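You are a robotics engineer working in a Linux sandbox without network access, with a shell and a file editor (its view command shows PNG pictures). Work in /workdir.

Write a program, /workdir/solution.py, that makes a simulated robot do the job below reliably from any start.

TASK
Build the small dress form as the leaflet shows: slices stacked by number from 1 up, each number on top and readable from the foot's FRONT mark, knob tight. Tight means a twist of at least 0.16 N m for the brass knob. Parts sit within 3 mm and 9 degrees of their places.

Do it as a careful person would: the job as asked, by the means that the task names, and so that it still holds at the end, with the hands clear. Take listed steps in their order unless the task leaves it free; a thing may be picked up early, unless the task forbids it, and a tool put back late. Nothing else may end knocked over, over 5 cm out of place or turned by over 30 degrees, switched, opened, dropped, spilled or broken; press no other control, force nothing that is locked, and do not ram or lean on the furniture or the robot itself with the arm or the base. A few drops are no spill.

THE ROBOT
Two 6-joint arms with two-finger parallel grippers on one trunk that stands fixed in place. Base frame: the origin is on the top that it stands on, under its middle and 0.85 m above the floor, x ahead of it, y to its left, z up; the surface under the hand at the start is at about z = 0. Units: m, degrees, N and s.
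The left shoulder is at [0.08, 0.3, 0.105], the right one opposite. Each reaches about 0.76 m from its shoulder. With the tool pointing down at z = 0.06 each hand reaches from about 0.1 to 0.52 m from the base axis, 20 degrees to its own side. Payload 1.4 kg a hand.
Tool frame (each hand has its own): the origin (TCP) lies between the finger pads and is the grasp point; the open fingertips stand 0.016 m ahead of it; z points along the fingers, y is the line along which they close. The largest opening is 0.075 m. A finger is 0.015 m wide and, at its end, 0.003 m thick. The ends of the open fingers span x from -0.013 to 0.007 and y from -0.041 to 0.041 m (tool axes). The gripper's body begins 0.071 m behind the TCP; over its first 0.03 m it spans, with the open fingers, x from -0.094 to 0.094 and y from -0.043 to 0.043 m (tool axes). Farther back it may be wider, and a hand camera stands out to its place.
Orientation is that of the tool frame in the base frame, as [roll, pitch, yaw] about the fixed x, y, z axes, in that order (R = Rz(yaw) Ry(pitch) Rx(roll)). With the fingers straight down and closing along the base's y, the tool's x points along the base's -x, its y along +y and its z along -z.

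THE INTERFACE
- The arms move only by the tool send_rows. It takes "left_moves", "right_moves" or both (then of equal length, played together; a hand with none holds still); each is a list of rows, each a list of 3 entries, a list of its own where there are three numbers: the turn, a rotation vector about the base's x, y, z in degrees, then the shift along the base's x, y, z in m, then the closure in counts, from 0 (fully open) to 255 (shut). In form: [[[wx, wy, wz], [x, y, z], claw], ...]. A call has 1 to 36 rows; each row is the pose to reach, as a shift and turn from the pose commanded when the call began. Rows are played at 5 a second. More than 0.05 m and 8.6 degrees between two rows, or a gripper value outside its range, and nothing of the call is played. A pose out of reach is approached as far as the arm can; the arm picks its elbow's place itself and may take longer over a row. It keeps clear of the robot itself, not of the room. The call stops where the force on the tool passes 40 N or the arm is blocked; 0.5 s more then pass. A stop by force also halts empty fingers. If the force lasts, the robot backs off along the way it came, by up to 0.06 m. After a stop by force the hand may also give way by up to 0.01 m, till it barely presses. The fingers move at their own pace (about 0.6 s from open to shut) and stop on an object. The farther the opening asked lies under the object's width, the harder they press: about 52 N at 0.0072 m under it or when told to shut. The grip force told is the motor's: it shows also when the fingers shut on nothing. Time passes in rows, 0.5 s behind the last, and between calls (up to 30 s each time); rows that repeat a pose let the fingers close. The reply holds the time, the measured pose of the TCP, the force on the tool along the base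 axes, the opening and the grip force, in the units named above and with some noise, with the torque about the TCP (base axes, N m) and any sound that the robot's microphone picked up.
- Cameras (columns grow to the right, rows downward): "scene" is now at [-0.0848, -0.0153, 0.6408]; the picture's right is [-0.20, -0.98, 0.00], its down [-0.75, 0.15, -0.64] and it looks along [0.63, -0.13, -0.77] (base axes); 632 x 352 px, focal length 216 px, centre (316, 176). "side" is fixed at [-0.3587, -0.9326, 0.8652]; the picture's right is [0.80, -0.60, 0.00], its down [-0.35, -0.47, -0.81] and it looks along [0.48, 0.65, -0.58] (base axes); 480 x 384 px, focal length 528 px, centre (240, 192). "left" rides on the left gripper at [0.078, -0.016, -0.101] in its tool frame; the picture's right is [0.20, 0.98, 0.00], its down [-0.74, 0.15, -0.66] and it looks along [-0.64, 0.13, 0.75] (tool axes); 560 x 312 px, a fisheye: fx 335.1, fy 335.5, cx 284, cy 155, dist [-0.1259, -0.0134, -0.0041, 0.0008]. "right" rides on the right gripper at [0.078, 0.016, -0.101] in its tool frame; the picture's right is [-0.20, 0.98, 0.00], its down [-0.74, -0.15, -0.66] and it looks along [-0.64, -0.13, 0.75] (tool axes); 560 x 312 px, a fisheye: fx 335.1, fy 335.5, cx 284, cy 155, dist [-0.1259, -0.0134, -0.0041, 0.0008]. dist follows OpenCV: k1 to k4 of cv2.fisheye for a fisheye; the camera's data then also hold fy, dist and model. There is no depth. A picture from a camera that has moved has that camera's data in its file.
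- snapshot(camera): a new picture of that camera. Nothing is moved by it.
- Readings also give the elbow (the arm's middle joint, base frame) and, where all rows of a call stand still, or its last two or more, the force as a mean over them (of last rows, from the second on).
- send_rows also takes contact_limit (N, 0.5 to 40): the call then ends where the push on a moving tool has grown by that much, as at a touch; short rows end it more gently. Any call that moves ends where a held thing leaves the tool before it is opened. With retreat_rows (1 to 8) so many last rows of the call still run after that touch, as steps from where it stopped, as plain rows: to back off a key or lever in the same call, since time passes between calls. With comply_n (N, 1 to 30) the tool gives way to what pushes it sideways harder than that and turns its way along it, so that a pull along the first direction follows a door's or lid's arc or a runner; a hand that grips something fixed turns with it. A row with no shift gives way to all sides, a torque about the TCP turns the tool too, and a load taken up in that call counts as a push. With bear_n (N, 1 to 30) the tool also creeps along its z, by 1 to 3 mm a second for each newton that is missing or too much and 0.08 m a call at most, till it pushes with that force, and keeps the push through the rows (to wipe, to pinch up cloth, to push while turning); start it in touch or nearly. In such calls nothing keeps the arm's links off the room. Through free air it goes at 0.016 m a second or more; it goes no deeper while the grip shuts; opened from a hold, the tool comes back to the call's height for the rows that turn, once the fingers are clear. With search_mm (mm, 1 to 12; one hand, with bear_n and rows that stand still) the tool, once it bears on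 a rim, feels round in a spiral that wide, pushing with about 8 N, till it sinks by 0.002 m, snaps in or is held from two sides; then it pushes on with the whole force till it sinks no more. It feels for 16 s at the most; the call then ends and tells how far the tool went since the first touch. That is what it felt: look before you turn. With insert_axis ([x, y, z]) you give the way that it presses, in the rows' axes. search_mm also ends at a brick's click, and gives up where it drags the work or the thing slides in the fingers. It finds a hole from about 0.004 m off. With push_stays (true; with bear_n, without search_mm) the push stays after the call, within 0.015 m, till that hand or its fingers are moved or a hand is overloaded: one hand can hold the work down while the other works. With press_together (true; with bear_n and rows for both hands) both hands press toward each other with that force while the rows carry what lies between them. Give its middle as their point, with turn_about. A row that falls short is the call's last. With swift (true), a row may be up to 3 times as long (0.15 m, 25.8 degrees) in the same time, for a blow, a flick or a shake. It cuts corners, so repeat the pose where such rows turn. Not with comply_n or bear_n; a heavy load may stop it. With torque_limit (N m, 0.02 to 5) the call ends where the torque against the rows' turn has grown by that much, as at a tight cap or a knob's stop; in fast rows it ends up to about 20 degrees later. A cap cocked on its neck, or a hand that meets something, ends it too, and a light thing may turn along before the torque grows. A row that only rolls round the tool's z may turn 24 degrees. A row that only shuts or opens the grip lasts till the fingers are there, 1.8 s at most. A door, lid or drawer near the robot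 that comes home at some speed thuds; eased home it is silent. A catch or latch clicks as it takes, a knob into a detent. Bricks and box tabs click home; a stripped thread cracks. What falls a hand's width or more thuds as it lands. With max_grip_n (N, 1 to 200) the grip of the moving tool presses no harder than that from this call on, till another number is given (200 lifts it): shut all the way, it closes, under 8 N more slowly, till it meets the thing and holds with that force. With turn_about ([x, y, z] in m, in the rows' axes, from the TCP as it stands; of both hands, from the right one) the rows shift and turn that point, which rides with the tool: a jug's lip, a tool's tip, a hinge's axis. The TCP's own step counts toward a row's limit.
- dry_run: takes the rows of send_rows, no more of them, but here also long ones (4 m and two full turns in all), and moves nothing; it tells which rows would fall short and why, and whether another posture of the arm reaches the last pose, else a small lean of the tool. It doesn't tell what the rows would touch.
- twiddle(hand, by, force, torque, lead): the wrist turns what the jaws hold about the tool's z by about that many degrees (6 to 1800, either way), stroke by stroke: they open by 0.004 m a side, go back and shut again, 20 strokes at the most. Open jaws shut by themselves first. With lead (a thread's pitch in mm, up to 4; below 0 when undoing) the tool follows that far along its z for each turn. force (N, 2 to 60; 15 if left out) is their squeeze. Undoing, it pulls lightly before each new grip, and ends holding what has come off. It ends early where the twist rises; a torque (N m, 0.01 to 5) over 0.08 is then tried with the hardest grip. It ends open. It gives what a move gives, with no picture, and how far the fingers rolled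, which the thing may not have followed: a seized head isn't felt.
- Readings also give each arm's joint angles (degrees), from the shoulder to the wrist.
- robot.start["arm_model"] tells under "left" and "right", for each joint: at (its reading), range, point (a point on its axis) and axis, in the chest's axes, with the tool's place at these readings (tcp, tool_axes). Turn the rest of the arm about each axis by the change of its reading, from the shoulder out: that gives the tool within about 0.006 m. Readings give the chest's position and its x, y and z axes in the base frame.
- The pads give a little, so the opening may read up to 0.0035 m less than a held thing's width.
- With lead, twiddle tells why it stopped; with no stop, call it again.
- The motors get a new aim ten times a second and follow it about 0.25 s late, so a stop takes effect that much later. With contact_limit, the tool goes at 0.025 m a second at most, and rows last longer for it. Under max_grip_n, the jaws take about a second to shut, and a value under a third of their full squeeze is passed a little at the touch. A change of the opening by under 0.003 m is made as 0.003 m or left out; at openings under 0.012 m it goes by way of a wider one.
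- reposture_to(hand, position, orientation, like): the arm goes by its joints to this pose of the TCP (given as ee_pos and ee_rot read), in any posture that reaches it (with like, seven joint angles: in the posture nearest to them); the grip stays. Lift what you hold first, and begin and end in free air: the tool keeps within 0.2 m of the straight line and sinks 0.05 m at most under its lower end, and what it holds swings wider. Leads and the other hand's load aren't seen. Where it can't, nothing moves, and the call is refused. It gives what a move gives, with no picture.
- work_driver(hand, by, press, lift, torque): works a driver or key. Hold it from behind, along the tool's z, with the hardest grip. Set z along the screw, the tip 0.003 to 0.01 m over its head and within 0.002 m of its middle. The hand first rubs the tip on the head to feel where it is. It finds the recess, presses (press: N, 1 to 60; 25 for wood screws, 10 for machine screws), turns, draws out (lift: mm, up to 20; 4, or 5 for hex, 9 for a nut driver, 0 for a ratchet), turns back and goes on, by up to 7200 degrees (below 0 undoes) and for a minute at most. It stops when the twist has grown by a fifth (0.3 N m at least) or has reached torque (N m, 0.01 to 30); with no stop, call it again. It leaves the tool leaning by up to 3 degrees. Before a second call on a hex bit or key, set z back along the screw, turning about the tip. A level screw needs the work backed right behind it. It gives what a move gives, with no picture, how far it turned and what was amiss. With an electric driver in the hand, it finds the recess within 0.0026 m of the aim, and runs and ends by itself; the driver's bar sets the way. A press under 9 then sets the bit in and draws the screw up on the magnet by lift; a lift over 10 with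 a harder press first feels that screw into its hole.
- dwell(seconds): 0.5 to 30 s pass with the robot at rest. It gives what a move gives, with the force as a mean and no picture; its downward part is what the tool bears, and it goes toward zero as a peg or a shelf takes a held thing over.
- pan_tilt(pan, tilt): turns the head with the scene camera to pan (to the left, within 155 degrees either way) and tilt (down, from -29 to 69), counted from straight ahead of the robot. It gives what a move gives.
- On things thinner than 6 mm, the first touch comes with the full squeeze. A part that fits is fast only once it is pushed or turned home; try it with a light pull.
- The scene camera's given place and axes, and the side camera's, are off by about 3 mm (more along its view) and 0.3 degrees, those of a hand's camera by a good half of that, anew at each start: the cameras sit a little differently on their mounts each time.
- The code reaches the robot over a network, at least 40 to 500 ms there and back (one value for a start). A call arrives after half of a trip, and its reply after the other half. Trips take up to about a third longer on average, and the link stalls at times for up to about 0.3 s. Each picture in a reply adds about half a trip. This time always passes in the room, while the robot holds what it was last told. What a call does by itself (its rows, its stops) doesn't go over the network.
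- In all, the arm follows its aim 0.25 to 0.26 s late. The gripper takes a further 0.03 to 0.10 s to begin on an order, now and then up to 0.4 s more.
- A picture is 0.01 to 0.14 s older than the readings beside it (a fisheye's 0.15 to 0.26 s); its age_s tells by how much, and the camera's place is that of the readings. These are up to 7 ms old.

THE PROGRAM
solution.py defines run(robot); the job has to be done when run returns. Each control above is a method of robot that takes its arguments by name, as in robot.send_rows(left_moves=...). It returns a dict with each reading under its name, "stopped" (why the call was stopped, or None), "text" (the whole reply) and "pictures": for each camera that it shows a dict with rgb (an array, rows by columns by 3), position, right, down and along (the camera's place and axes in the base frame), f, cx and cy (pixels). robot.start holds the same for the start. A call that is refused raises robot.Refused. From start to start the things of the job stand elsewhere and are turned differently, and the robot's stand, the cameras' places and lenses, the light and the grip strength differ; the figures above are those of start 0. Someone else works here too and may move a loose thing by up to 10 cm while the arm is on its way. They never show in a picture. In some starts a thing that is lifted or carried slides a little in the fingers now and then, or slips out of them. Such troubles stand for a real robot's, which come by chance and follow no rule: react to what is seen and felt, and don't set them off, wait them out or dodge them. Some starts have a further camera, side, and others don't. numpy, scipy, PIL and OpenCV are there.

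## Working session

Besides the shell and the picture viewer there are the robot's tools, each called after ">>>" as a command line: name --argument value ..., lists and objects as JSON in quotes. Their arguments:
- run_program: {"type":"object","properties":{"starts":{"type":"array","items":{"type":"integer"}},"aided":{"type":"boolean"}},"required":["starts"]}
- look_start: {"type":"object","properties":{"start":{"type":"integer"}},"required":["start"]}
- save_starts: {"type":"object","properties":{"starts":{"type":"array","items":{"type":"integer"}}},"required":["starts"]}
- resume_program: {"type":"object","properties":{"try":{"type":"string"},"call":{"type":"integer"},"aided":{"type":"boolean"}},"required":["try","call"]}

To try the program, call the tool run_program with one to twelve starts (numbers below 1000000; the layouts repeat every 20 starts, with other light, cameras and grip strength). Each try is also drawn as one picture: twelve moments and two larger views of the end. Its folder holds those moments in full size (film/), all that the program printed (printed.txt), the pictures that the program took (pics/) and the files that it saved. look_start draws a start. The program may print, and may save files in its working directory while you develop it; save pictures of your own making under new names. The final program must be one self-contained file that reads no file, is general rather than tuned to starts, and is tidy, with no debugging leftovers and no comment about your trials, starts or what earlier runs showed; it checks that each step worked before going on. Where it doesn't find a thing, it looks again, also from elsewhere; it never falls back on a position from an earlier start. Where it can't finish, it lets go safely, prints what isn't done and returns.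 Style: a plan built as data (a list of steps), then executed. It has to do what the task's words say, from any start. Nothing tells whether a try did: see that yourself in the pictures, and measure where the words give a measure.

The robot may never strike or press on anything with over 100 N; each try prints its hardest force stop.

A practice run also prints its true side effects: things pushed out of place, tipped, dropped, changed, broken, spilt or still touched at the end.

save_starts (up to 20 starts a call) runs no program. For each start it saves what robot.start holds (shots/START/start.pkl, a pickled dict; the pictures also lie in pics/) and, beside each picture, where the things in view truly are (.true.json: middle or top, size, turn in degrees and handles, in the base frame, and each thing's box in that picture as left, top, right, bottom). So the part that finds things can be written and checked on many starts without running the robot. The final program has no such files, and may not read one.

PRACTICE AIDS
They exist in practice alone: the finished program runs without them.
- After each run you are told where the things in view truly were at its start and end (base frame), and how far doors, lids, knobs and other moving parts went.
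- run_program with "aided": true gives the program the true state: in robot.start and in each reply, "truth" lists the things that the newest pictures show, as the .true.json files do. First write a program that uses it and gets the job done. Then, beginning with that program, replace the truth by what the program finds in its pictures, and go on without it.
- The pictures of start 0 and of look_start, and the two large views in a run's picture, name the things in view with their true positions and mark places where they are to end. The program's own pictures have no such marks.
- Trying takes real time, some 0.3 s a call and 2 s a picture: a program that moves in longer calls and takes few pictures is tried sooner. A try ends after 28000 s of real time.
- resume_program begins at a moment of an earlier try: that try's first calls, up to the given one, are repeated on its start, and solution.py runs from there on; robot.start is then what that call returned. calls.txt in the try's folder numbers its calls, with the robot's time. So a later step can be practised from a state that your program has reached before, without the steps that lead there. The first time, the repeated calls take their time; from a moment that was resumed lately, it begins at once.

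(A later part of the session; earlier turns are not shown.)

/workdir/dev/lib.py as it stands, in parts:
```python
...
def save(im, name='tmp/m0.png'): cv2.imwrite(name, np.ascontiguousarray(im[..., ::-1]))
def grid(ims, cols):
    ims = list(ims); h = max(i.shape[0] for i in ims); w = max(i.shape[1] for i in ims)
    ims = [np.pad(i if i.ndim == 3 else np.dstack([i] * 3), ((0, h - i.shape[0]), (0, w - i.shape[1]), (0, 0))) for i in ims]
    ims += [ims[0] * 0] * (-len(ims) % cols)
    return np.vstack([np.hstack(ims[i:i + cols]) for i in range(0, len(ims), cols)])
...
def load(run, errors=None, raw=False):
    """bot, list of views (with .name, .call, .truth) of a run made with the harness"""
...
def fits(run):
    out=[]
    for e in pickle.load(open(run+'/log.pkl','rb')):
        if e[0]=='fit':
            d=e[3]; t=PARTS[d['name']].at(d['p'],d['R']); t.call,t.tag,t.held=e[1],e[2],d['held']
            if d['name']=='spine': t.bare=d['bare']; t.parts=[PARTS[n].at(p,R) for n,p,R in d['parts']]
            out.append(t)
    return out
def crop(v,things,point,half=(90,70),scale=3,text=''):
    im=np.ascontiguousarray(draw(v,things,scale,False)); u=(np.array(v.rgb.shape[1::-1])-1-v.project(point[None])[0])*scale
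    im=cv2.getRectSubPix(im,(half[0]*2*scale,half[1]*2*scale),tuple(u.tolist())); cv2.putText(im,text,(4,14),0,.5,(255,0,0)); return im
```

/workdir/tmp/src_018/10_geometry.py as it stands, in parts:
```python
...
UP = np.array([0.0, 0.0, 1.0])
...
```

```bash
cd /workdir; sed -n 1,135p runs/024_start102/out.txt | cut -c1-230
```

```text
STEP 0 ('survey', 'right') 0.0
#58 found {'hem': 0.95, 'column': 0.95, 'slice 2': 0.94, 'slice 11': 0.92, 'slice 5': 0.92, 'slice 9': 0.88, 'neck': 0.87, 'foot': 0.87, 'knob': 0.75, 'cap': 0.62, 'spine': 0.86}
#58 survey right [ 0.    0.   -0.81  0.09  0.53  0.76 -1.18 -1.16 -2.44 -0.07  0.06  0.05 -0.68  1.05 -5.62  0.1  -1.1 ] shift [0.   0.   0.84] foot [286.64 -20.21  35.16] -90.52340456980828 0.8686131386861314
== checkpoint 58
STEP 1 ('survey', 'left') 103.8
#116 found {'slice 12': 0.98, 'slice 7': 0.97, 'slice 8': 0.96, 'slice 1': 0.96, 'slice 13': 0.96, 'slice 6': 0.95, 'slice 10': 0.94, 'slice 3': 0.93, 'slice 4': 0.93, 'foot': 0.8, 'knob': 0.52}
#116 survey left [-0.    0.03 -0.86  0.69  0.63  3.77 -0.08  2.79 -2.12 -0.14  0.03 -0.14 -0.06  0.91 -5.19  0.1  -1.1 ] shift [-1.39 -0.21  1.74] foot [288.02 -20.    34.26] -89.3782929121654 0.8030634573304157
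== checkpoint 116
STEP 2 ('plant',) 223.0
#120 relook foot 0.95 [286.89 -19.4   34.69] -89.3 by [ 0.25  0.8  -1.31]
#122 sight 0.96 [5.82 0.25 0.  ]
#124 grip spine 0.0115 [-137.26   -0.79  -64.26]
#132 watch ['0.97 0.86', '0.96 0.87'] end [ 0.88 -3.65  0.63] turn [ 0.28 -0.3   0.  ]
#135    dip [-0.55 -5.17  4.06]
#136    slid [-0.16  0.11  0.37]
#137 insert [0 0 0] [ 0.82  0.47 -7.48]
#138    depth 24.3
== checkpoint 141
STEP 3 ('find_all',) 317.0
== checkpoint 141
STEP 4 ('stack', 'column') 317.0
#141 carry knob right merit 8.0 heading 77 lean 0 roll -0 to yaw 0
#144 relook knob 0.64 [ 408.5  -358.51   34.24] 2.1 by [-0.62 -0.23  2.35]
#147 at knob [1.27 0.   2.36]
#148 grip knob 0.0284 [0.41 1.75 2.34]
#152 gauge knob 0.81 [-3.06 -0.04  3.76] [-0.07 -1.27 -0.  ]
#154    lower -4.0 behind 7.8 [0.49 0.57]
#156 put knob [0.51 0.65 3.88]
#160 relook knob 0.72 [151.    29.08  22.94] -0.0 by [ 0.49 -1.57 -0.56]
#160 carry column right merit 8.0 heading 66 lean 1 roll -0 to yaw -90
#163 relook column 0.97 [ 404.86 -196.24   36.83] 8.8 by [ 0.38  1.21 -1.32]
#166 at column [1.09 0.62 2.33]
#167 grip column 0.0306 [0.89 0.87 2.31]
#171 gauge column 0.89 [-0.1  -0.06 -1.44] [-0.4   0.69  0.  ]
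#173    lower -4.0 behind 3.3 [0.32 0.49]
#175 put column [ 0.33  0.5  -0.66]
#179 relook column 0.91 [150.56  29.98  51.48] -90.1 by [-0.77  0.4  -1.45]
#182 at column [0.82 0.32 0.28]
#183 grip column 0.0306 [-3.77  1.81  5.35]
#186 gauge column 0.84 [-1.35  0.62  0.83] [ 0.05  2.5  -0.18]
#190 miss [-3.56 -1.79  0.  ] top [-2.48 -1.61] ['0.73 0.83', '0.82 0.81'] [array([-0.37,  0.8 ,  1.27]), array([1.55, 1.64, 1.38])]
#190 spine
#194 miss [-6.51  2.15  0.  ] top [-7.8   0.82] ['0.81 0.86', '0.85 0.89'] [array([-0.11,  1.56,  1.2 ]), array([1.01, 1.14, 1.4 ])]
#194 spine
#198 miss [ 7.25 -4.29  0.  ] top [-0.17 -3.14] ['0.90 0.84', '0.84 0.89'] [array([-0.15,  1.68,  1.21]), array([0.36, 1.4 , 1.09])]
#198 spine
#202 miss [ 2.84 -0.83  0.  ] top [ 2.99 -4.36] ['0.81 0.75', '0.85 0.84'] [array([-0.09,  1.42,  1.25]), array([1.56, 1.56, 1.55])]
#202 spine
#206 miss [-6.1   2.98  0.  ] top [-2.73 -1.37] ['0.81 0.82', '0.85 0.82'] [array([-0.06,  1.88,  1.24]), array([2.04, 0.92, 1.41])]
#206 spine
#210 miss [ 0.93 -0.9   0.  ] top [-3.02 -1.2 ] ['0.86 0.82', '0.84 0.89'] [array([-0.08,  1.75,  1.23]), array([ 1.25, -0.03,  1.16])]
#210 spine
#211    lower 6.0 behind -0.8 [ 1.83 -0.15]
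#212    lower 0.0 behind 0.1 [1.59 0.21]
#213    lower -6.0 behind -0.8 [0.58 0.41]
#214    lower -12.0 behind 0.4 [0.92 1.22]
#215    lower -46.8 behind -2.1 [ 0.38 -0.84]
#216    lower -81.7 behind -1.9 [ 1.21 -1.12]
#217    lower -116.5 behind 0.8 [ 0.73 -0.01]
#218    lower -151.3 behind 1.3 [ 0.84 -1.23]
#219    lower -186.2 behind 4.4 [ 0.29 -0.63]
#220    lower -221.0 behind 1.9 [ 0.75 -0.87]
#221    lower -229.0 behind 5.0 [ 0.27 -0.25]
#221    seat 1.0
#225 check column 0.94 [1.49 5.24 1.33]
== checkpoint 225
STEP 5 ('stack', 'hem') 532.0
#229 relook knob 0.82 [150.74  29.51  22.54] -0.0 by [-0.26  0.43 -0.4 ]
#229 carry hem right merit 8.0 heading -90 lean -1 roll -1 to yaw -90
#233 relook hem 0.97 [ 306.17 -346.99   17.03] 89.9 by [ 0.75  0.18 -0.22]
#236 at hem [ 0.05 -0.94  0.25]
#237 grip hem 0.0574 [ 1.11 -0.04  9.26]
#241 gauge hem 0.76 [ 0.66  0.18 -0.64] [-0.8  -0.09  0.92]
#243    lower -4.0 behind 6.6 [-0.05  0.99]
#245 put hem [-0.05  1.1   2.59]
#249 relook hem 0.94 [151.28  31.19  30.53] -89.3 by [ 0.59  0.58 -1.02]
#252 at hem [ 0.74 -0.07  0.02]
#253 grip hem 0.0574 [0.25 0.89 8.27]
#256 gauge hem 0.65 [-0.91  0.08  1.39] [ 0.45  1.84 -0.46]
#260 miss [-5.43  0.06  0.  ] top [-4.68  0.32] ['0.54 0.81', '0.77 0.90'] [array([ 2.67, -1.49,  0.47]), array([0.38, 0.32, 1.61])]
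#260 spine
#264 miss [ 7.05 -3.75  0.  ] top [ 1.88 -2.81] ['0.82 0.68', '0.81 0.90'] [array([-4.84,  0.72,  1.25]), array([ 0.53, -0.14,  1.2 ])]
#264 spine
#268 miss [-9.24  4.67  0.  ] top [-6.72  1.78] ['0.65 0.72', '0.83 0.96'] [array([ 4.18, -1.72,  0.97]), array([1.19, 0.22, 1.66])]
#268 spine
#272 miss [11.42 -6.59  0.  ] top [ 4.91 -4.42] ['0.65 0.78', '0.74 0.91'] [array([-7.01, -0.04,  0.62]), array([0.47, 0.47, 0.89])]
#272 spine
#276 miss [-12.44   6.77   0.  ] top [-6.34  0.86] ['0.86 0.84', '0.80 1.00'] [array([ 4.14, -1.43,  0.88]), array([1.1 , 0.97, 1.45])]
#276 spine
#280 miss [11.12 -5.56  0.  ] top [ 5.13 -4.85] ['0.70 0.64', '0.75 0.91'] [array([-7.28, -0.29,  0.59]), array([0.34, 0.75, 1.08])]
#280 spine
#284 miss [-5.41  4.15  0.  ] top [ 0.54 -2.31] ['0.82 0.78', '0.85 0.87'] [array([-3.04,  1.3 ,  1.79]), array([1.87, 1.38, 1.68])]
#284 spine
#288 miss [ 1.03 -0.49  0.  ] top [ 2.39 -3.43] ['0.78 0.85', '0.80 0.93'] [array([-4.75,  0.64,  1.89]), array([0.26, 0.13, 1.56])]
#288 spine
#289    lower 6.0 behind -1.9 [ 1.54 -0.93]
#290    lower 0.0 behind 0.9 [2.41 0.28]
#291    lower -6.0 behind 6.6 [3.74 1.29]
#295    lower -5.0 behind 5.7 [2.77 0.72]
#300 miss [-8.69  4.3   0.  ] top [-6.08  0.62] ['0.83 0.82', '0.83 0.92'] [array([ 3.53, -1.15,  0.93]), array([0.93, 0.89, 1.76])]
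#300 spine
#304 miss [-1.61  0.06  0.  ] top [-6.44  1.03] ['0.69 0.78', '0.74 1.00'] [array([ 4.39, -0.24,  1.57]), array([0.08, 0.46, 1.44])]
#304 spine
#305    lower 6.0 behind -1.6 [ 0.4  -0.38]
#306    lower 0.0 behind 0.7 [0.86 0.45]
#307    lower -6.0 behind 6.2 [3.46 1.26]
#311    lower -5.0 behind 5.3 [3.02 0.52]
TROUBLE #312 the hem did not go onto the spine
== checkpoint 313
#316 gauge hem 0.70 [  6.42  -0.47 -14.04] [ 0.19 -1.71 -1.42]
#318    lower -4.0 behind 3.8 [1.31 0.68]
#320 put hem [ 1.3   0.71 -0.2 ]
STEP 5 ('stack', 'hem') 793.8
#326 relook hem 0.91 [151.99  32.88  30.49] -89.4 by [-0.59  0.97 -0.03]
#329 at hem [ 0.95  0.79 -0.09]
#330 grip hem 0.0574 [0.5  1.22 7.51]
#333 gauge hem 0.88 [-0.93  0.14  0.24] [ 0.44  0.82 -0.23]
#337 miss [ 1.19 -2.5   0.  ] top [ 2.32 -2.87] ['0.67 0.82', '0.80 0.81'] [array([-5.05, -0.37,  1.05]), array([ 0.71, -0.04,  1.24])]
#337 spine
#341 miss [-6.15  2.91  0.  ] top [-2.55 -0.49] ['1.00 0.79', '0.80 0.98'] [array([0.6 , 1.08, 1.28]), array([1.39, 0.84, 1.69])]
#341 spine
#345 miss [-0.01  0.17  0.  ] top [-2.15 -0.77] ['1.00 0.73', '0.78 0.89'] [array([0.54, 0.98, 1.26]), array([0.46, 0.53, 1.16])]
#345 spine
#346    lower 6.0 behind -1.7 [1.26 0.13]
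#347    lower 0.0 behind -0.7 [ 0.5  -1.05]
#348    lower -6.0 behind -1.5 [ 1.48 -0.07]
#349    lower -12.0 behind -1.5 [ 0.69 -1.  ]
#350    lower -47.8 behind -2.2 [ 1.51 -0.83]
#351    lower -83.6 behind -4.0 [ 0.71 -1.83]
#352    lower -119.4 behind 1.7 [-0.03 -1.92]
#353    lower -155.2 behind 1.5 [ 0.61 -1.21]
#354    lower -191.0 behind 1.6 [ 0.3  -0.91]
#355    lower -199.0 behind 4.7 [1.44 0.74]
#356    lower -203.0 behind 8.6 [2.06 0.52]
#356    seat 0.6
```

```bash
cd /workdir; sed -n 495,630p runs/024_start102/out.txt | cut -c1-230
```

```text
#1006    seat 1.2
#1010 check slice 12 0.85 [1.58 4.16 0.94]
== checkpoint 1010
STEP 18 ('stack', 'slice 13') 2698.0
#1015 relook knob 0.91 [150.21  28.87  22.45] -0.0 by [ 0.33  0.28 -0.35]
#1015 carry slice 13 left merit 8.0 heading -89 lean -0 roll 1 to yaw -90
#1018 relook slice 13 0.91 [385.93 284.    21.48] -89.8 by [-0.32 -0.99  0.57]
#1021 at slice 13 [2.02 1.06 1.27]
#1022 grip slice 13 0.0326 [-0.46 -2.98  7.22]
#1025 gauge slice 13 0.93 [ 0.21  0.33 -0.25] [ 0.92  0.85 -0.4 ]
#1027    lower -4.0 behind 4.4 [ 0.75 -0.73]
#1029 put slice 13 [ 0.75 -0.81  0.36]
#1034 relook slice 13 0.98 [151.35  30.75  33.29] -90.8 by [ 0.39  2.69 -1.15]
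#1037 at slice 13 [ 0.31  0.58 -1.62]
#1038 grip slice 13 0.0329 [-3.32  1.2   5.03]
#1041 gauge slice 13 0.94 [ 0.04  0.2  -2.56] [ 0.41 -0.13 -0.03]
#1045 miss [ 3.77 -0.75  0.  ] top [ 2.87 -0.25] ['1.00 0.80', '0.76 0.81'] [array([-0.57, -0.71,  1.31]), array([ 0.21, -0.28,  1.5 ])]
#1045 spine
#1049 miss [-0.46 -0.22  0.  ] top [ 2.35 -0.3 ] ['1.00 0.82', '0.78 0.92'] [array([0.56, 0.18, 1.26]), array([0.31, 0.83, 1.54])]
#1049 spine
#1050    lower 6.0 behind -4.0 [1.25 0.86]
#1051    lower 0.0 behind -1.1 [0.36 0.69]
#1052    lower -6.0 behind -2.1 [-0.4   0.92]
#1053    lower -12.0 behind -2.2 [0.38 0.38]
#1054    lower -25.0 behind -2.3 [-0.4   0.59]
#1055    lower -38.0 behind -1.2 [0.36 0.52]
#1056    lower -46.0 behind 6.0 [0.85 0.66]
#1056    seat 2.0
#1060 check slice 13 0.85 [0.88 4.36 0.21]
== checkpoint 1060
STEP 19 ('stack', 'neck') 2839.1
#1064 relook knob 0.74 [149.96  30.38  22.57] -0.0 by [-0.24  1.51  0.12]
#1064 carry neck right merit 8.0 heading 30 lean 1 roll -2 to yaw 180
#1067 relook neck 0.95 [ 304.67 -433.58   28.75] 89.1 by [-0.03 -0.43 -0.59]
#1070 at neck [ 0.6  -1.52  0.1 ]
#1071 grip neck 0.0248 [-0.04  1.57  0.13]
#1074 gauge neck 0.91 [-3.03 -0.23  1.79] [-0.78  0.61 -0.11]
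#1076    lower -4.0 behind 2.9 [0.28 0.84]
#1077    lower -8.0 behind 6.7 [-0.27  1.09]
#1079 put neck [-0.27  1.11 -1.32]
#1083 relook neck 0.97 [150.64  29.79  42.2 ] -179.4 by [ 0.94 -1.71 -0.37]
#1086 at neck [ 0.39  0.11 -1.22]
#1087 grip neck 0.0247 [-5.05  0.8   4.79]
#1090 gauge neck 0.81 [-1.06  0.3   0.45] [-0.08 -0.34  0.13]
#1094 miss [ 3.04 -3.21  0.  ] top [ 3.88 -2.61] ['0.96 0.60', '0.72 0.78'] [array([-1.36,  0.02,  0.42]), array([-0.74,  1.91,  0.91])]
#1094 spine
#1098 miss [-2.51  1.94  0.  ] top [ 1.78 -0.99] ['0.96 0.71', '0.76 0.73'] [array([0.56, 1.81, 0.79]), array([0.58, 2.88, 0.92])]
#1098 spine
#1102 miss [ 0.11 -0.53  0.  ] top [ 2.05 -1.83] ['0.96 0.82', '0.71 0.82'] [array([0.76, 1.62, 0.68]), array([-0.52,  2.39,  0.76])]
#1102 spine
#1103    lower 6.0 behind -3.8 [ 0.4  -0.42]
#1104    lower 0.0 behind -0.0 [1.25 0.52]
#1105    lower -6.0 behind -2.0 [0.85 0.42]
#1106    lower -12.0 behind 0.8 [0.76 0.36]
#1107    lower -26.0 behind -3.0 [0.67 0.43]
#1108    lower -34.0 behind 4.3 [1.02 0.86]
#1109    lower -38.0 behind 8.3 [0.78 0.54]
#1109    seat 0.3
#1113 check neck 0.89 [1.24 5.4  0.15]
== checkpoint 1113
STEP 20 ('stack', 'cap') 2977.8
#1117 relook knob 0.69 [150.69  29.52  22.1 ] 0.0 by [ 0.73 -0.87 -0.48]
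#1117 carry cap right merit 6.3 heading -8 lean 28 roll -2 to yaw 90
#1120 relook cap 0.94 [ 440.27 -281.81   13.94] -19.3 by [ 2.67  0.05 -3.76]
#1123 at cap [1.35 0.81 1.9 ]
#1124 grip cap 0.0317 [ 4.09 -0.84 12.1 ]
#1127 gauge cap 0.88 [-0.69 -0.18 -0.42] [ 0.83 -1.19  0.29]
#1129    lower -4.0 behind 3.9 [1.49 2.96]
#1131 put cap [1.55 3.12 0.01]
#1135 relook cap 0.96 [151.82  30.29  30.3 ] 85.0 by [-0.42 -2.34 -0.79]
#1138 at cap [-0.12  0.13 -1.75]
#1139 grip cap 0.0313 [-1.18 -0.38  6.99]
#1142 gauge cap 0.84 [-3.53  0.02  2.57] [-0.22  0.66  0.34]
#1146 miss [4.25 3.32 0.  ] top [5.   3.73] ['0.89 0.66', '0.63 0.79'] [array([-2.11,  0.54,  1.64]), array([-1.73, -3.54,  1.54])]
#1146 spine
#1150 miss [-2.98 -5.15  0.  ] top [ 2.28 -0.64] ['1.00 0.69', '0.54 0.83'] [array([0.26, 1.25, 1.63]), array([0.77, 2.03, 1.67])]
#1150 spine
#1154 miss [0.02 4.1  0.  ] top [3.23 4.08] ['1.00 0.69', '0.63 0.77'] [array([0.27, 1.31, 1.64]), array([-1.26, -2.81,  1.15])]
#1154 spine
#1158 miss [-0.9  -0.52  0.  ] top [3.5  4.44] ['1.00 0.72', '0.59 0.77'] [array([0.45, 1.32, 1.59]), array([-1.45, -2.49,  1.16])]
#1158 spine
#1159    lower 6.0 behind 8.4 [1.01 1.5 ]
#1164 miss [0.05 0.04 0.  ] top [3.63 4.89] ['1.00 0.65', '0.61 0.79'] [array([0.22, 1.17, 1.9 ]), array([-1.39, -2.94,  1.61])]
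#1164 spine
#1165    lower 6.0 behind 8.3 [0.48 1.2 ]
#1170 miss [-1.14 -6.74  0.  ] top [ 2.57 -0.93] ['1.00 0.67', '0.58 0.81'] [array([0.24, 0.82, 2.17]), array([0.98, 2.48, 1.69])]
#1170 spine
#1174 miss [-0.4   5.26  0.  ] top [3.18 5.11] ['1.00 0.66', '0.57 0.77'] [array([0.19, 0.65, 2.14]), array([-1.84, -3.47,  1.19])]
#1174 spine
#1178 miss [-0.33 -1.94  0.  ] top [3.21 4.02] ['1.00 0.66', '0.55 0.82'] [array([0.2 , 0.86, 2.18]), array([-1.14, -1.92, -1.76])]
#1178 spine
#1179    lower 6.0 behind 8.1 [2.36 1.44]
#1184 miss [ 1.14 -1.78  0.  ] top [4.7  3.15] ['1.00 0.75', '0.61 0.79'] [array([-2.01,  0.67,  2.3 ]), array([-1.02, -2.88,  1.35])]
#1184 spine
#1188 miss [ 0.4 -1.3  0. ] top [4.85 3.36] ['1.00 0.61', '0.67 0.77'] [array([-1.95,  0.64,  2.32]), array([-1.04, -2.54,  0.75])]
#1188 spine
#1189    lower 6.0 behind 8.0 [1.2  1.51]
TROUBLE #1190 the cap did not go onto the spine
== checkpoint 1191
#1194 gauge cap 0.83 [-1.53  0.05 -1.32] [ 0.18  2.11 -0.3 ]
#1196    lower -4.0 behind 4.1 [0.81 3.04]
#1198 put cap [0.79 3.09 0.2 ]
STEP 20 ('stack', 'cap') 3210.3
#1204 relook cap 0.91 [152.96  35.31  30.79] -95.9 by [0.35 1.93 0.49]
#1207 at cap [ 0.64  0.3  -0.8 ]
#1208 grip cap 0.0315 [-0.13  0.56  7.35]
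#1211 gauge cap 0.74 [-0.68  0.06 -1.91] [-0.06 -1.36  0.1 ]
#1215 miss [ 6.06 -2.22  0.  ] top [ 5.56 -1.48] ['0.90 0.70', '0.62 0.77'] [array([-3.63,  0.02,  1.13]), array([0.53, 0.71, 0.97])]
#1215 spine
#1219 miss [-3.92  0.89  0.  ] top [ 3.24 -0.61] ['1.00 0.71', '0.65 0.78'] [array([0.31, 0.75, 1.22]), array([0.63, 2.  , 1.28])]
#1219 spine
#1223 miss [-0.91 -0.28  0.  ] top [1.89 0.24] ['1.00 0.65', '0.62 0.80'] [array([0.25, 0.81, 1.23]), array([0.52, 0.43, 1.07])]
#1223 spine
#1224    lower 6.0 behind -1.7 [1.8  1.03]
#1225    lower 0.0 behind 0.0 [0.23 1.33]
#1226    lower -6.0 behind 1.8 [0.25 0.78]
#1227    lower -12.0 behind 1.5 [0.55 1.41]
#1228    lower -14.0 behind 3.4 [0.57 1.42]
#1229    lower -18.0 behind 7.5 [1.59 0.86]
#1229    seat -0.5
#1233 check cap 0.94 [-0.17  2.63  0.52]
== checkpoint 1233
STEP 21 ('set_knob',) 3288.6
#1237 relook knob 0.69 [150.53  29.43  22.75] 0.0 by [-0.16 -0.08  0.65]
#1240 at knob [ 1.14  0.64 -1.02]
#1241 grip knob 0.029 [-5.59  1.47  2.87]
#1244 gauge knob 0.94 [ 1.87  0.61 -4.77] [-0.15  1.62  0.26]
#1248 miss [ 1.88 -1.44  0.  ] top [ 2.1  -0.37] ['0.83 0.57', '0.62 0.67'] [array([ 0.08,  1.96, -0.12]), array([2.12, 1.14, 0.29])]
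#1248 spine
#1252 miss [-0.26 -0.94  0.  ] top [ 2.32 -0.63] ['0.83 0.55', '0.70 0.68'] [array([-0.02,  2.72, -0.12]), array([1.76, 1.87, 0.13])]
#1252 spine
#1253    lower 6.0 behind 1.9 [-1.9  -0.69]
== checkpoint 1253
DONE 3345.5
```

```bash
cd /workdir; cat dev/lib.py; cat dev/pairs.py; cat dev/show.py; ls runs/024_start102/pics | head -70 | tr '\n' ' '
```

```text
# loads the program's sources for offline work
import pickle, glob, sys, json, os
import numpy as np
np.set_printoptions(precision=2, suppress=True, linewidth=220)
for _f in sorted(glob.glob('/workdir/src/*.py')):
    exec(compile(open(_f).read(), _f, 'exec'), globals())
class FakeRobot:
    def __init__(s, start): s.start = start
def fakebot(n):
    return Bot(FakeRobot(pickle.load(open('/workdir/shots/%d/start.pkl' % n, 'rb'))))
def plot(x, y, xl, yl, size=(560, 260), hl=(), title='', colour=(0, 0, 200), im=None):
    if im is None: im = np.full((size[1], size[0], 3), 255, np.uint8)
    u = lambda a: ((np.asarray(a, float) - xl[0]) / (xl[1] - xl[0]) * size[0]).astype(int)
    v = lambda a: ((yl[1] - np.asarray(a, float)) / (yl[1] - yl[0]) * size[1]).astype(int)
    for z in hl: cv2.line(im, (0, int(v(z))), (size[0], int(v(z))), (255, 0, 0), 1)
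    for a, b in zip(u(x), v(y)): cv2.circle(im, (int(a), int(b)), 1, colour, -1)
    cv2.putText(im, title, (4, 14), 0, .45, (0, 0, 0)); cv2.rectangle(im, (0, 0), (size[0] - 1, size[1] - 1), (0, 0, 0))
    return im
def save(im, name='tmp/m0.png'): cv2.imwrite(name, np.ascontiguousarray(im[..., ::-1]))
def grid(ims, cols):
    ims = list(ims); h = max(i.shape[0] for i in ims); w = max(i.shape[1] for i in ims)
    ims = [np.pad(i if i.ndim == 3 else np.dstack([i] * 3), ((0, h - i.shape[0]), (0, w - i.shape[1]), (0, 0))) for i in ims]
    ims += [ims[0] * 0] * (-len(ims) % cols)
    return np.vstack([np.hstack(ims[i:i + cols]) for i in range(0, len(ims), cols)])
from PIL import Image
def load(run, errors=None, raw=False):
    """bot, list of views (with .name, .call, .truth) of a run made with the harness"""
    L = pickle.load(open(run + '/log.pkl', 'rb')); b = Bot(FakeRobot(L[0][1]))
    fs = sorted([f for f in glob.glob(run + '/pics/*.png') if not os.path.basename(f).startswith('000') and 'scene' not in f], key=lambda f: int(os.path.basename(f).split('_')[0]))
    fs = [f for f in fs if 'side' not in f]; fs = fs[len(fs) - sum(e[0] == 'view' for e in L):]
    V = []; tr = L[0][1].get('truth')
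    for e in L[1:]:
        if e[0] == 'call': tr = e[3].get('truth', tr)
        if e[0] == 'view':
            f = fs[len(V)]; assert e[2] in f
            a = getattr(b, e[2]); a.correct((e[3]['errors'] if len(e[3]['errors']) > 12 and not raw else ERROR_MEAN) if errors is None else errors[e[2]])
            v = View(dict(L[0][1]['pictures'][e[2]], rgb=np.array(Image.open(f).convert('RGB'))))
            a.placed(v, e[3]['links'], e[3]['width']); v.name, v.call, v.truth, v.width, v.file = e[2], e[1], tr, e[3]['width'], f
            V.append(v)
    return b, V
def draw(v, things=(), scale=2, mask=True):
    im = cv2.resize(v.rgb, None, fx=scale, fy=scale, interpolation=cv2.INTER_CUBIC)
    if mask:
        cs = cv2.findContours(cv2.resize(v.free, None, fx=scale, fy=scale, interpolation=0), cv2.RETR_LIST, 1)[0]; cv2.drawContours(im, cs, -1, (255, 255, 0), 1)
    for t in things:
        P, _, s = t.outline(v.p); s = s & v.sees(P)
        for u in (v.project(P[s]) + .5) * scale - .5: cv2.circle(im, tuple((u * 8).round().astype(int).tolist()), 8, (0, 255, 0), -1, cv2.LINE_AA, 3)
    return im[::-1, ::-1] if v.dist is not None else im
def note(*a,**k): print(*a)
class _U(pickle.Unpickler):
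    def persistent_load(self, n): return globals()[n]
def state(run, call):
    bot, extra, _, _ = _U(open('/workdir/runs/%s/state%04d.pkl' % (run, call), 'rb')).load()
    return bot, extra[0]
PARTS={t.name:t for t in STACK+[KNOB,FOOT,SPINE]}
def fits(run):
    out=[]
    for e in pickle.load(open(run+'/log.pkl','rb')):
        if e[0]=='fit':
            d=e[3]; t=PARTS[d['name']].at(d['p'],d['R']); t.call,t.tag,t.held=e[1],e[2],d['held']
            if d['name']=='spine': t.bare=d['bare']; t.parts=[PARTS[n].at(p,R) for n,p,R in d['parts']]
            out.append(t)
    return out
def crop(v,things,point,half=(90,70),scale=3,text=''):
    im=np.ascontiguousarray(draw(v,things,scale,False)); u=(np.array(v.rgb.shape[1::-1])-1-v.project(point[None])[0])*scale
    im=cv2.getRectSubPix(im,(half[0]*2*scale,half[1]*2*scale),tuple(u.tolist())); cv2.putText(im,text,(4,14),0,.5,(255,0,0)); return im
from lib import *
# pairs.py run first_call : crops around the spine's top in every view from that call on
run=sys.argv[1]; b,V=load(run); top=np.array([.274,-.03,float(sys.argv[3]) if len(sys.argv)>3 else .278])
V=[v for v in V if v.call>=int(sys.argv[2])]
save(grid([crop(v,[],top,(50,55) if v.name=='right' else (35,37),3 if v.name=='right' else 4,'%d %s'%(v.call,v.name)) for v in V[:24]],6))
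import sys,glob
from PIL import Image, ImageDraw
# show.py run cols scale first last [crop]
run,cols,scale,a,b=sys.argv[1],int(sys.argv[2]),float(sys.argv[3]),int(sys.argv[4]),int(sys.argv[5])
crop=tuple(map(int,sys.argv[6].split(','))) if len(sys.argv)>6 else (0,0,560,312)
fs=sorted([f for f in glob.glob(run+'/pics/*.png') if not f.split('/')[-1].startswith('000')],key=lambda f:int(f.split('/')[-1].split('_')[0]))
print(len(fs)); fs=fs[a:b]
w,h=int((crop[2]-crop[0])*scale),int((crop[3]-crop[1])*scale)
W=Image.new('RGB',(w*cols,h*((len(fs)+cols-1)//cols)))
for i,f in enumerate(fs):
    im=Image.open(f)
    im=(im.rotate(180).crop(crop) if ('left' in f.split('/')[-1] or 'right' in f.split('/')[-1]) else im).resize((w,h),Image.LANCZOS)
    ImageDraw.Draw(im).text((3,3),f'{a+i} '+f.split('/')[-1][:-4],fill='red'); W.paste(im,(w*(i%cols),h*(i//cols)))
W.save('tmp/m0.png')
000_left.json 000_left.png 000_right.json 000_right.png 000_scene.json 000_scene.png 000_side.json 000_side.png 005_right.json 005_right.png 007_right.json 007_right.png 010_right.json 010_right.png 012_right.json 012_right.png 015_right.json 015_right.png 017_right.json 017_right.png 020_right.json 020_right.png 022_right.json 022_right.png 025_right.json 025_right.png 027_right.json 027_right.png 030_right.json 030_right.png 032_right.json 032_right.png 035_right.json 035_right.png 037_right.json 037_right.png 040_right.json 040_right.png 042_right.json 042_right.png 045_right.json 045_right.png 047_right.json 047_right.png 050_right.json 050_right.png 052_right.json 052_right.png 055_right.json 055_right.png 057_right.json 057_right.png 060_right.json 060_right.png 062_right.json 062_right.png 065_right.json 065_right.png 067_right.json 067_right.png 070_right.json 070_right.png 072_right.json 072_right.png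 078_left.json 078_left.png 080_left.json 080_left.png 083_left.json 083_left.png 
```

```bash
cd /workdir; cat > dev/w1.py <<'E'
from lib import *
# w1.py run first last : right/left views of watch_top with the believed part and spine
run='runs/'+sys.argv[1]; a,z=int(sys.argv[2]),int(sys.argv[3]); b,V=load(run); F=fits(run)
ims=[]
for t in F:
    if t.tag=='miss' and a<=t.call<=z:
        sp=[s for s in F if s.call==t.call and s.tag=='spine'][0]
        vs=[v for v in V if v.call<=t.call][-2:]
        for v in vs:
            if v.name=='right': ims.append(crop(v,[t] if len(sys.argv)>4 else [],t.p-.008*UP,(100,70),2,'%d %s'%(v.call,v.name)))
            else: ims.append(crop(v,[t,sp] if len(sys.argv)>4 else [],t.p-.008*UP,(66,46),3,'%d %s'%(v.call,v.name)))
save(grid(ims,4))
E
python dev/w1.py 024_start102 260 290
```

```text
(no output)
```

View /workdir/tmp/m0.png

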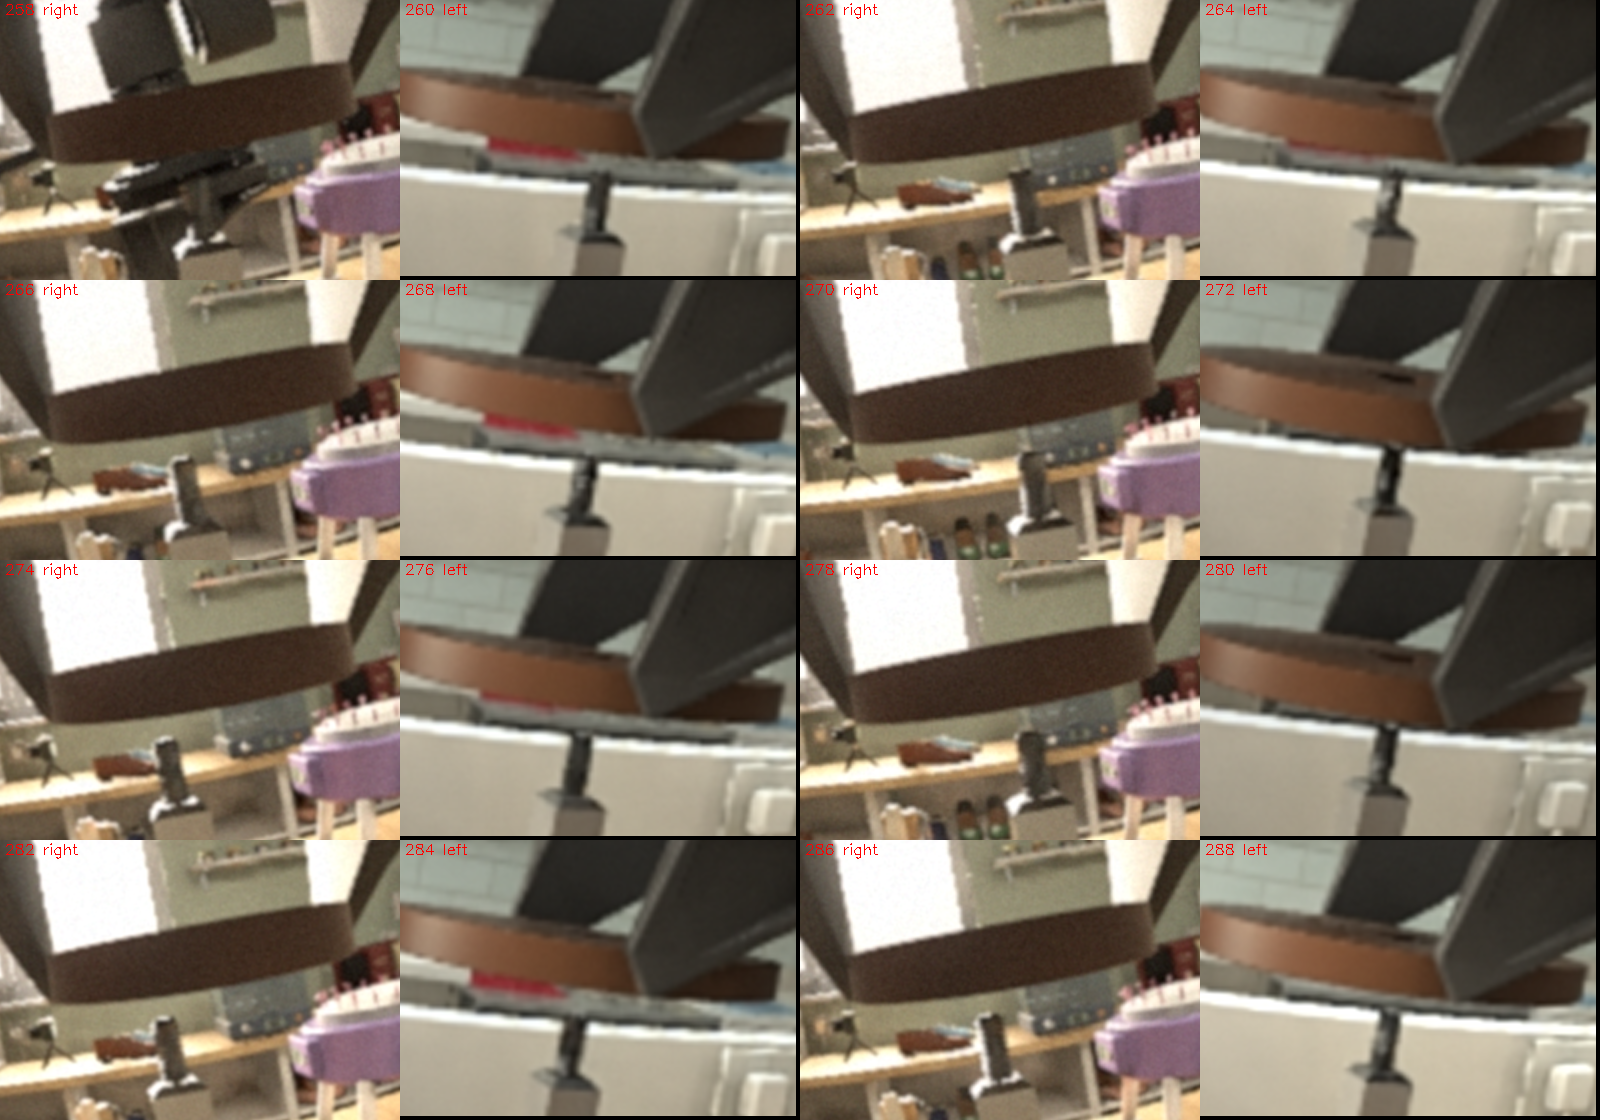

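```bash
cd /workdir; python dev/w1.py 024_start102 1146 1165 1
```

```text
(no output)
```

View /workdir/tmp/m0.png

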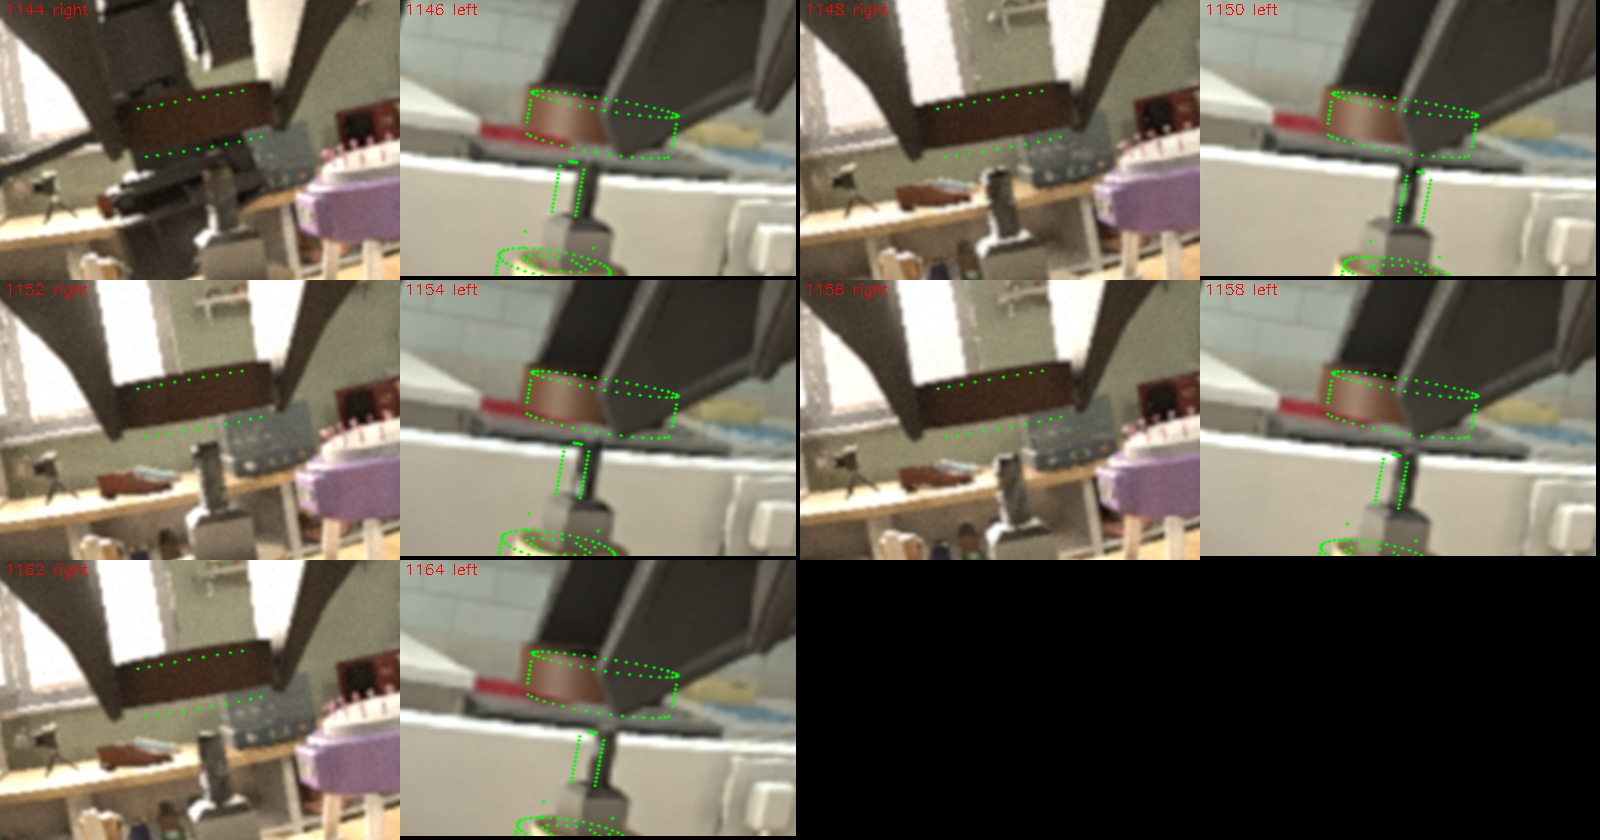

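```bash
cd /workdir; s(){ echo "=== $1"; sed -n $2p runs/024_start$1/out.txt | cut -c1-200; }; s 103 288,300; s 103 497,512; s 103 536,560; s 104 100,165
```

```text
=== 103
#624    lower -130.0 behind 4.9 [-0.42 -0.8 ]
#625    lower -134.0 behind 8.9 [0.01 0.92]
#625    seat 0.9
#629 check slice 6 0.92 [-0.26 -3.22  0.82]
== checkpoint 629
STEP 12 ('stack', 'slice 7') 1736.9
#634 relook knob 0.89 [147.18  25.19  21.99] -0.0 by [-0.28 -0.28 -0.56]
#634 carry slice 7 left merit 8.0 heading -88 lean -0 roll 1 to yaw -89
#637 relook slice 7 1.00 [298.97 388.62  22.5 ] -88.5 by [ 1.09 -0.39 -0.19]
#640 at slice 7 [ 0.13 -0.63  0.38]
TROUBLE #641 the fingers missed the slice 7
== checkpoint 642
STEP 12 ('stack', 'slice 7') 1783.7
=== 103
#1017 check slice 13 0.98 [-0.84  0.81 -0.14]
== checkpoint 1017
STEP 19 ('stack', 'neck') 2848.8
#1021 relook knob 0.81 [148.24  28.61  22.93] -0.0 by [0.94 3.02 0.23]
#1021 carry neck right merit 8.0 heading 28 lean -1 roll -1 to yaw 91
#1024 relook neck 0.98 [ 302.88 -432.06   29.34] -0.8 by [-0.32  1.01 -0.66]
#1027 at neck [1.74 0.64 3.79]
TROUBLE #1027 the fingers did not get around the neck
== checkpoint 1028
STEP 19 ('stack', 'neck') 2889.2
#1033 relook knob 0.78 [147.93  28.26  23.26] -0.0 by [-0.31 -0.36  0.33]
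#1033 carry neck right merit 8.0 heading 29 lean -1 roll -1 to yaw 91
#1036 relook neck 0.97 [ 303.51 -431.99   28.17] -0.2 by [ 0.63  0.06 -1.18]
#1039 at neck [1.26 0.17 2.98]
#1040 grip neck 0.025 [1.3  0.51 2.98]
#1043 gauge neck 0.94 [-3.08 -0.02  0.11] [ 0.13 -0.25 -0.24]
=== 103
#1089 check neck 0.86 [-0.33 -1.26  0.23]
== checkpoint 1089
STEP 20 ('stack', 'cap') 3053.2
#1093 relook knob 0.78 [148.49  28.05  23.66] 0.0 by [ 0.57 -0.21  0.4 ]
#1093 carry cap right merit 6.3 heading 8 lean 26 roll 5 to yaw 91
#1096 relook cap 0.96 [ 438.86 -282.89   14.29] 18.6 by [ 2.75  0.33 -3.23]
#1099 at cap [0.79 1.12 4.42]
TROUBLE #1099 the fingers did not get around the cap
== checkpoint 1100
STEP 20 ('stack', 'cap') 3094.8
#1105 relook knob 0.77 [148.31  29.3   23.54] 0.0 by [-0.18  1.25 -0.13]
#1105 carry cap right merit 6.3 heading 14 lean 21 roll 6 to yaw 91
#1108 relook cap 0.96 [ 439.38 -281.89   14.49] 19.3 by [0.52 1.   0.2 ]
#1111 at cap [1.   1.3  4.69]
TROUBLE #1111 the fingers did not get around the cap
== checkpoint 1112
STEP 20 ('stack', 'cap') 3130.1
#1117 relook knob 0.86 [149.16  27.91  23.28] 0.0 by [ 0.85 -1.39 -0.26]
#1117 carry cap right merit 6.3 heading 2 lean 20 roll 1 to yaw 91
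#1120 relook cap 0.95 [ 439.15 -282.47   14.24] 18.9 by [-0.23 -0.58 -0.25]
#1123 at cap [0.85 1.24 4.2 ]
TROUBLE #1123 the fingers did not get around the cap
== checkpoint 1124
GAVE UP
=== 104
#287 gauge slice 1 0.96 [-0.54  0.44 -0.32] [-0.24  0.29 -0.11]
#289    lower -4.0 behind 3.7 [ 0.45 -0.45]
#291 put slice 1 [ 0.46 -0.51 -0.31]
#296 relook slice 1 0.98 [147.6   30.31  32.77] -89.0 by [-1.13  1.81 -2.4 ]
#299 at slice 1 [-0.59 -0.57 -0.13]
#300 grip slice 1 0.0568 [-2.53  0.41  6.9 ]
   !! stop 301 stopped in row 6 (right hand): the held thing left the tool; the commanded pose is now the measured one
   !! note 301 stopped in row 6 (right hand) : the held thing left the tool; the commanded pose is now the measured one
TROUBLE #301 the right arm was stopped
== checkpoint 302
STEP 6 ('stack', 'slice 1') 720.1
#318 found {'neck': 0.7}
#332 found {'neck': 0.79, 'cap': 0.75}
#345 found {'slice 2': 0.95, 'slice 5': 0.73}
#359 found {'slice 11': 0.82}
#373 found {'slice 9': 0.75, 'slice 11': 0.73}
#388 found {'slice 8': 0.95, 'slice 10': 0.84}
#402 found {'slice 8': 0.97, 'slice 1': 0.89, 'slice 4': 0.75}
#406 relook slice 1 1.00 [148.44  34.65  33.16] -88.0 by [-0.87  1.51 -1.72]
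#409 at slice 1 [ 0.33  0.18 -0.12]
#410 grip slice 1 0.0568 [-2.34  1.35  6.28]
#413 gauge slice 1 0.75 [ 7.11  0.14 -9.5 ] [-0.62  2.92  1.4 ]
#417 miss [0.88 1.61 0.  ] top [-0.55  0.4 ] ['1.00 0.90', '0.74 0.91'] [array([-0.04, -0.6 ,  2.35]), array([-0.37,  0.78,  1.74])]
#417 spine
#418    lower 6.0 behind -1.8 [-0.82 -2.22]
#419    lower 0.0 behind -2.2 [-1.07 -1.5 ]
#420    lower -6.0 behind -2.6 [-1.15 -0.84]
#421    lower -12.0 behind -1.6 [-0.24 -0.23]
#422    lower -46.0 behind -4.5 [-0.57 -1.13]
#423    lower -80.0 behind -0.2 [-1.78 -1.54]
#424    lower -114.0 behind -0.2 [-0.75 -1.8 ]
#425    lower -148.0 behind 0.8 [-0.61 -1.58]
#426    lower -182.0 behind 1.3 [ 0.16 -0.96]
#427    lower -190.0 behind 4.1 [0.06 0.13]
#428    lower -194.0 behind 7.6 [0.31 1.1 ]
#428    seat -0.4
#432 check slice 1 0.80 [-0.01 -2.52  1.23]
== checkpoint 432
STEP 7 ('stack', 'slice 2') 997.7
#436 relook knob 0.83 [148.51  30.58  22.36] -0.0 by [ 0.24  1.57 -0.81]
#436 carry slice 2 right merit -4.6 heading -90 lean 30 roll -0 to yaw 136
#439 relook slice 2 0.99 [ 220.16 -416.52   18.11] -89.9 by [-0.04 -2.68 -1.34]
#442 at slice 2 [-0.65 -0.59  0.46]
#443 grip slice 2 0.0545 [ 1.06 -1.3   8.4 ]
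#447 gauge slice 2 0.97 [-0.67  0.19 -1.18] [ 0.18  0.17 -0.16]
#449    lower -4.0 behind 4.6 [ 0.53 -0.4 ]
#451 put slice 2 [ 0.55 -0.38  0.64]
#453 carry slice 2 left merit -1.0 heading -44 lean 15 roll 0 to yaw -149
#456 relook slice 2 0.90 [150.26  30.22  34.51] 135.7 by [1.2  0.02 0.15]
#459 at slice 2 [ 4.78 -1.27  0.79]
TROUBLE #459 the fingers did not get around the slice 2
== checkpoint 460
STEP 7 ('stack', 'slice 2') 1094.2
#462 carry slice 2 left merit -1.0 heading -44 lean 15 roll -0 to yaw -149
#465 relook slice 2 0.92 [150.21  30.08  34.58] 135.8 by [-0.05 -0.14  0.07]
#468 at slice 2 [ 4.51 -1.91  0.78]
TROUBLE #468 the fingers did not get around the slice 2
== checkpoint 469
STEP 7 ('stack', 'slice 2') 1117.0
#471 carry slice 2 left merit -1.0 heading -44 lean 15 roll 0 to yaw -149
#474 relook slice 2 0.89 [150.35  29.66  34.19] 135.8 by [ 0.14 -0.42 -0.4 ]
#477 at slice 2 [ 4.97 -1.38  0.8 ]
TROUBLE #477 the fingers did not get around the slice 2
== checkpoint 478
GAVE UP
```

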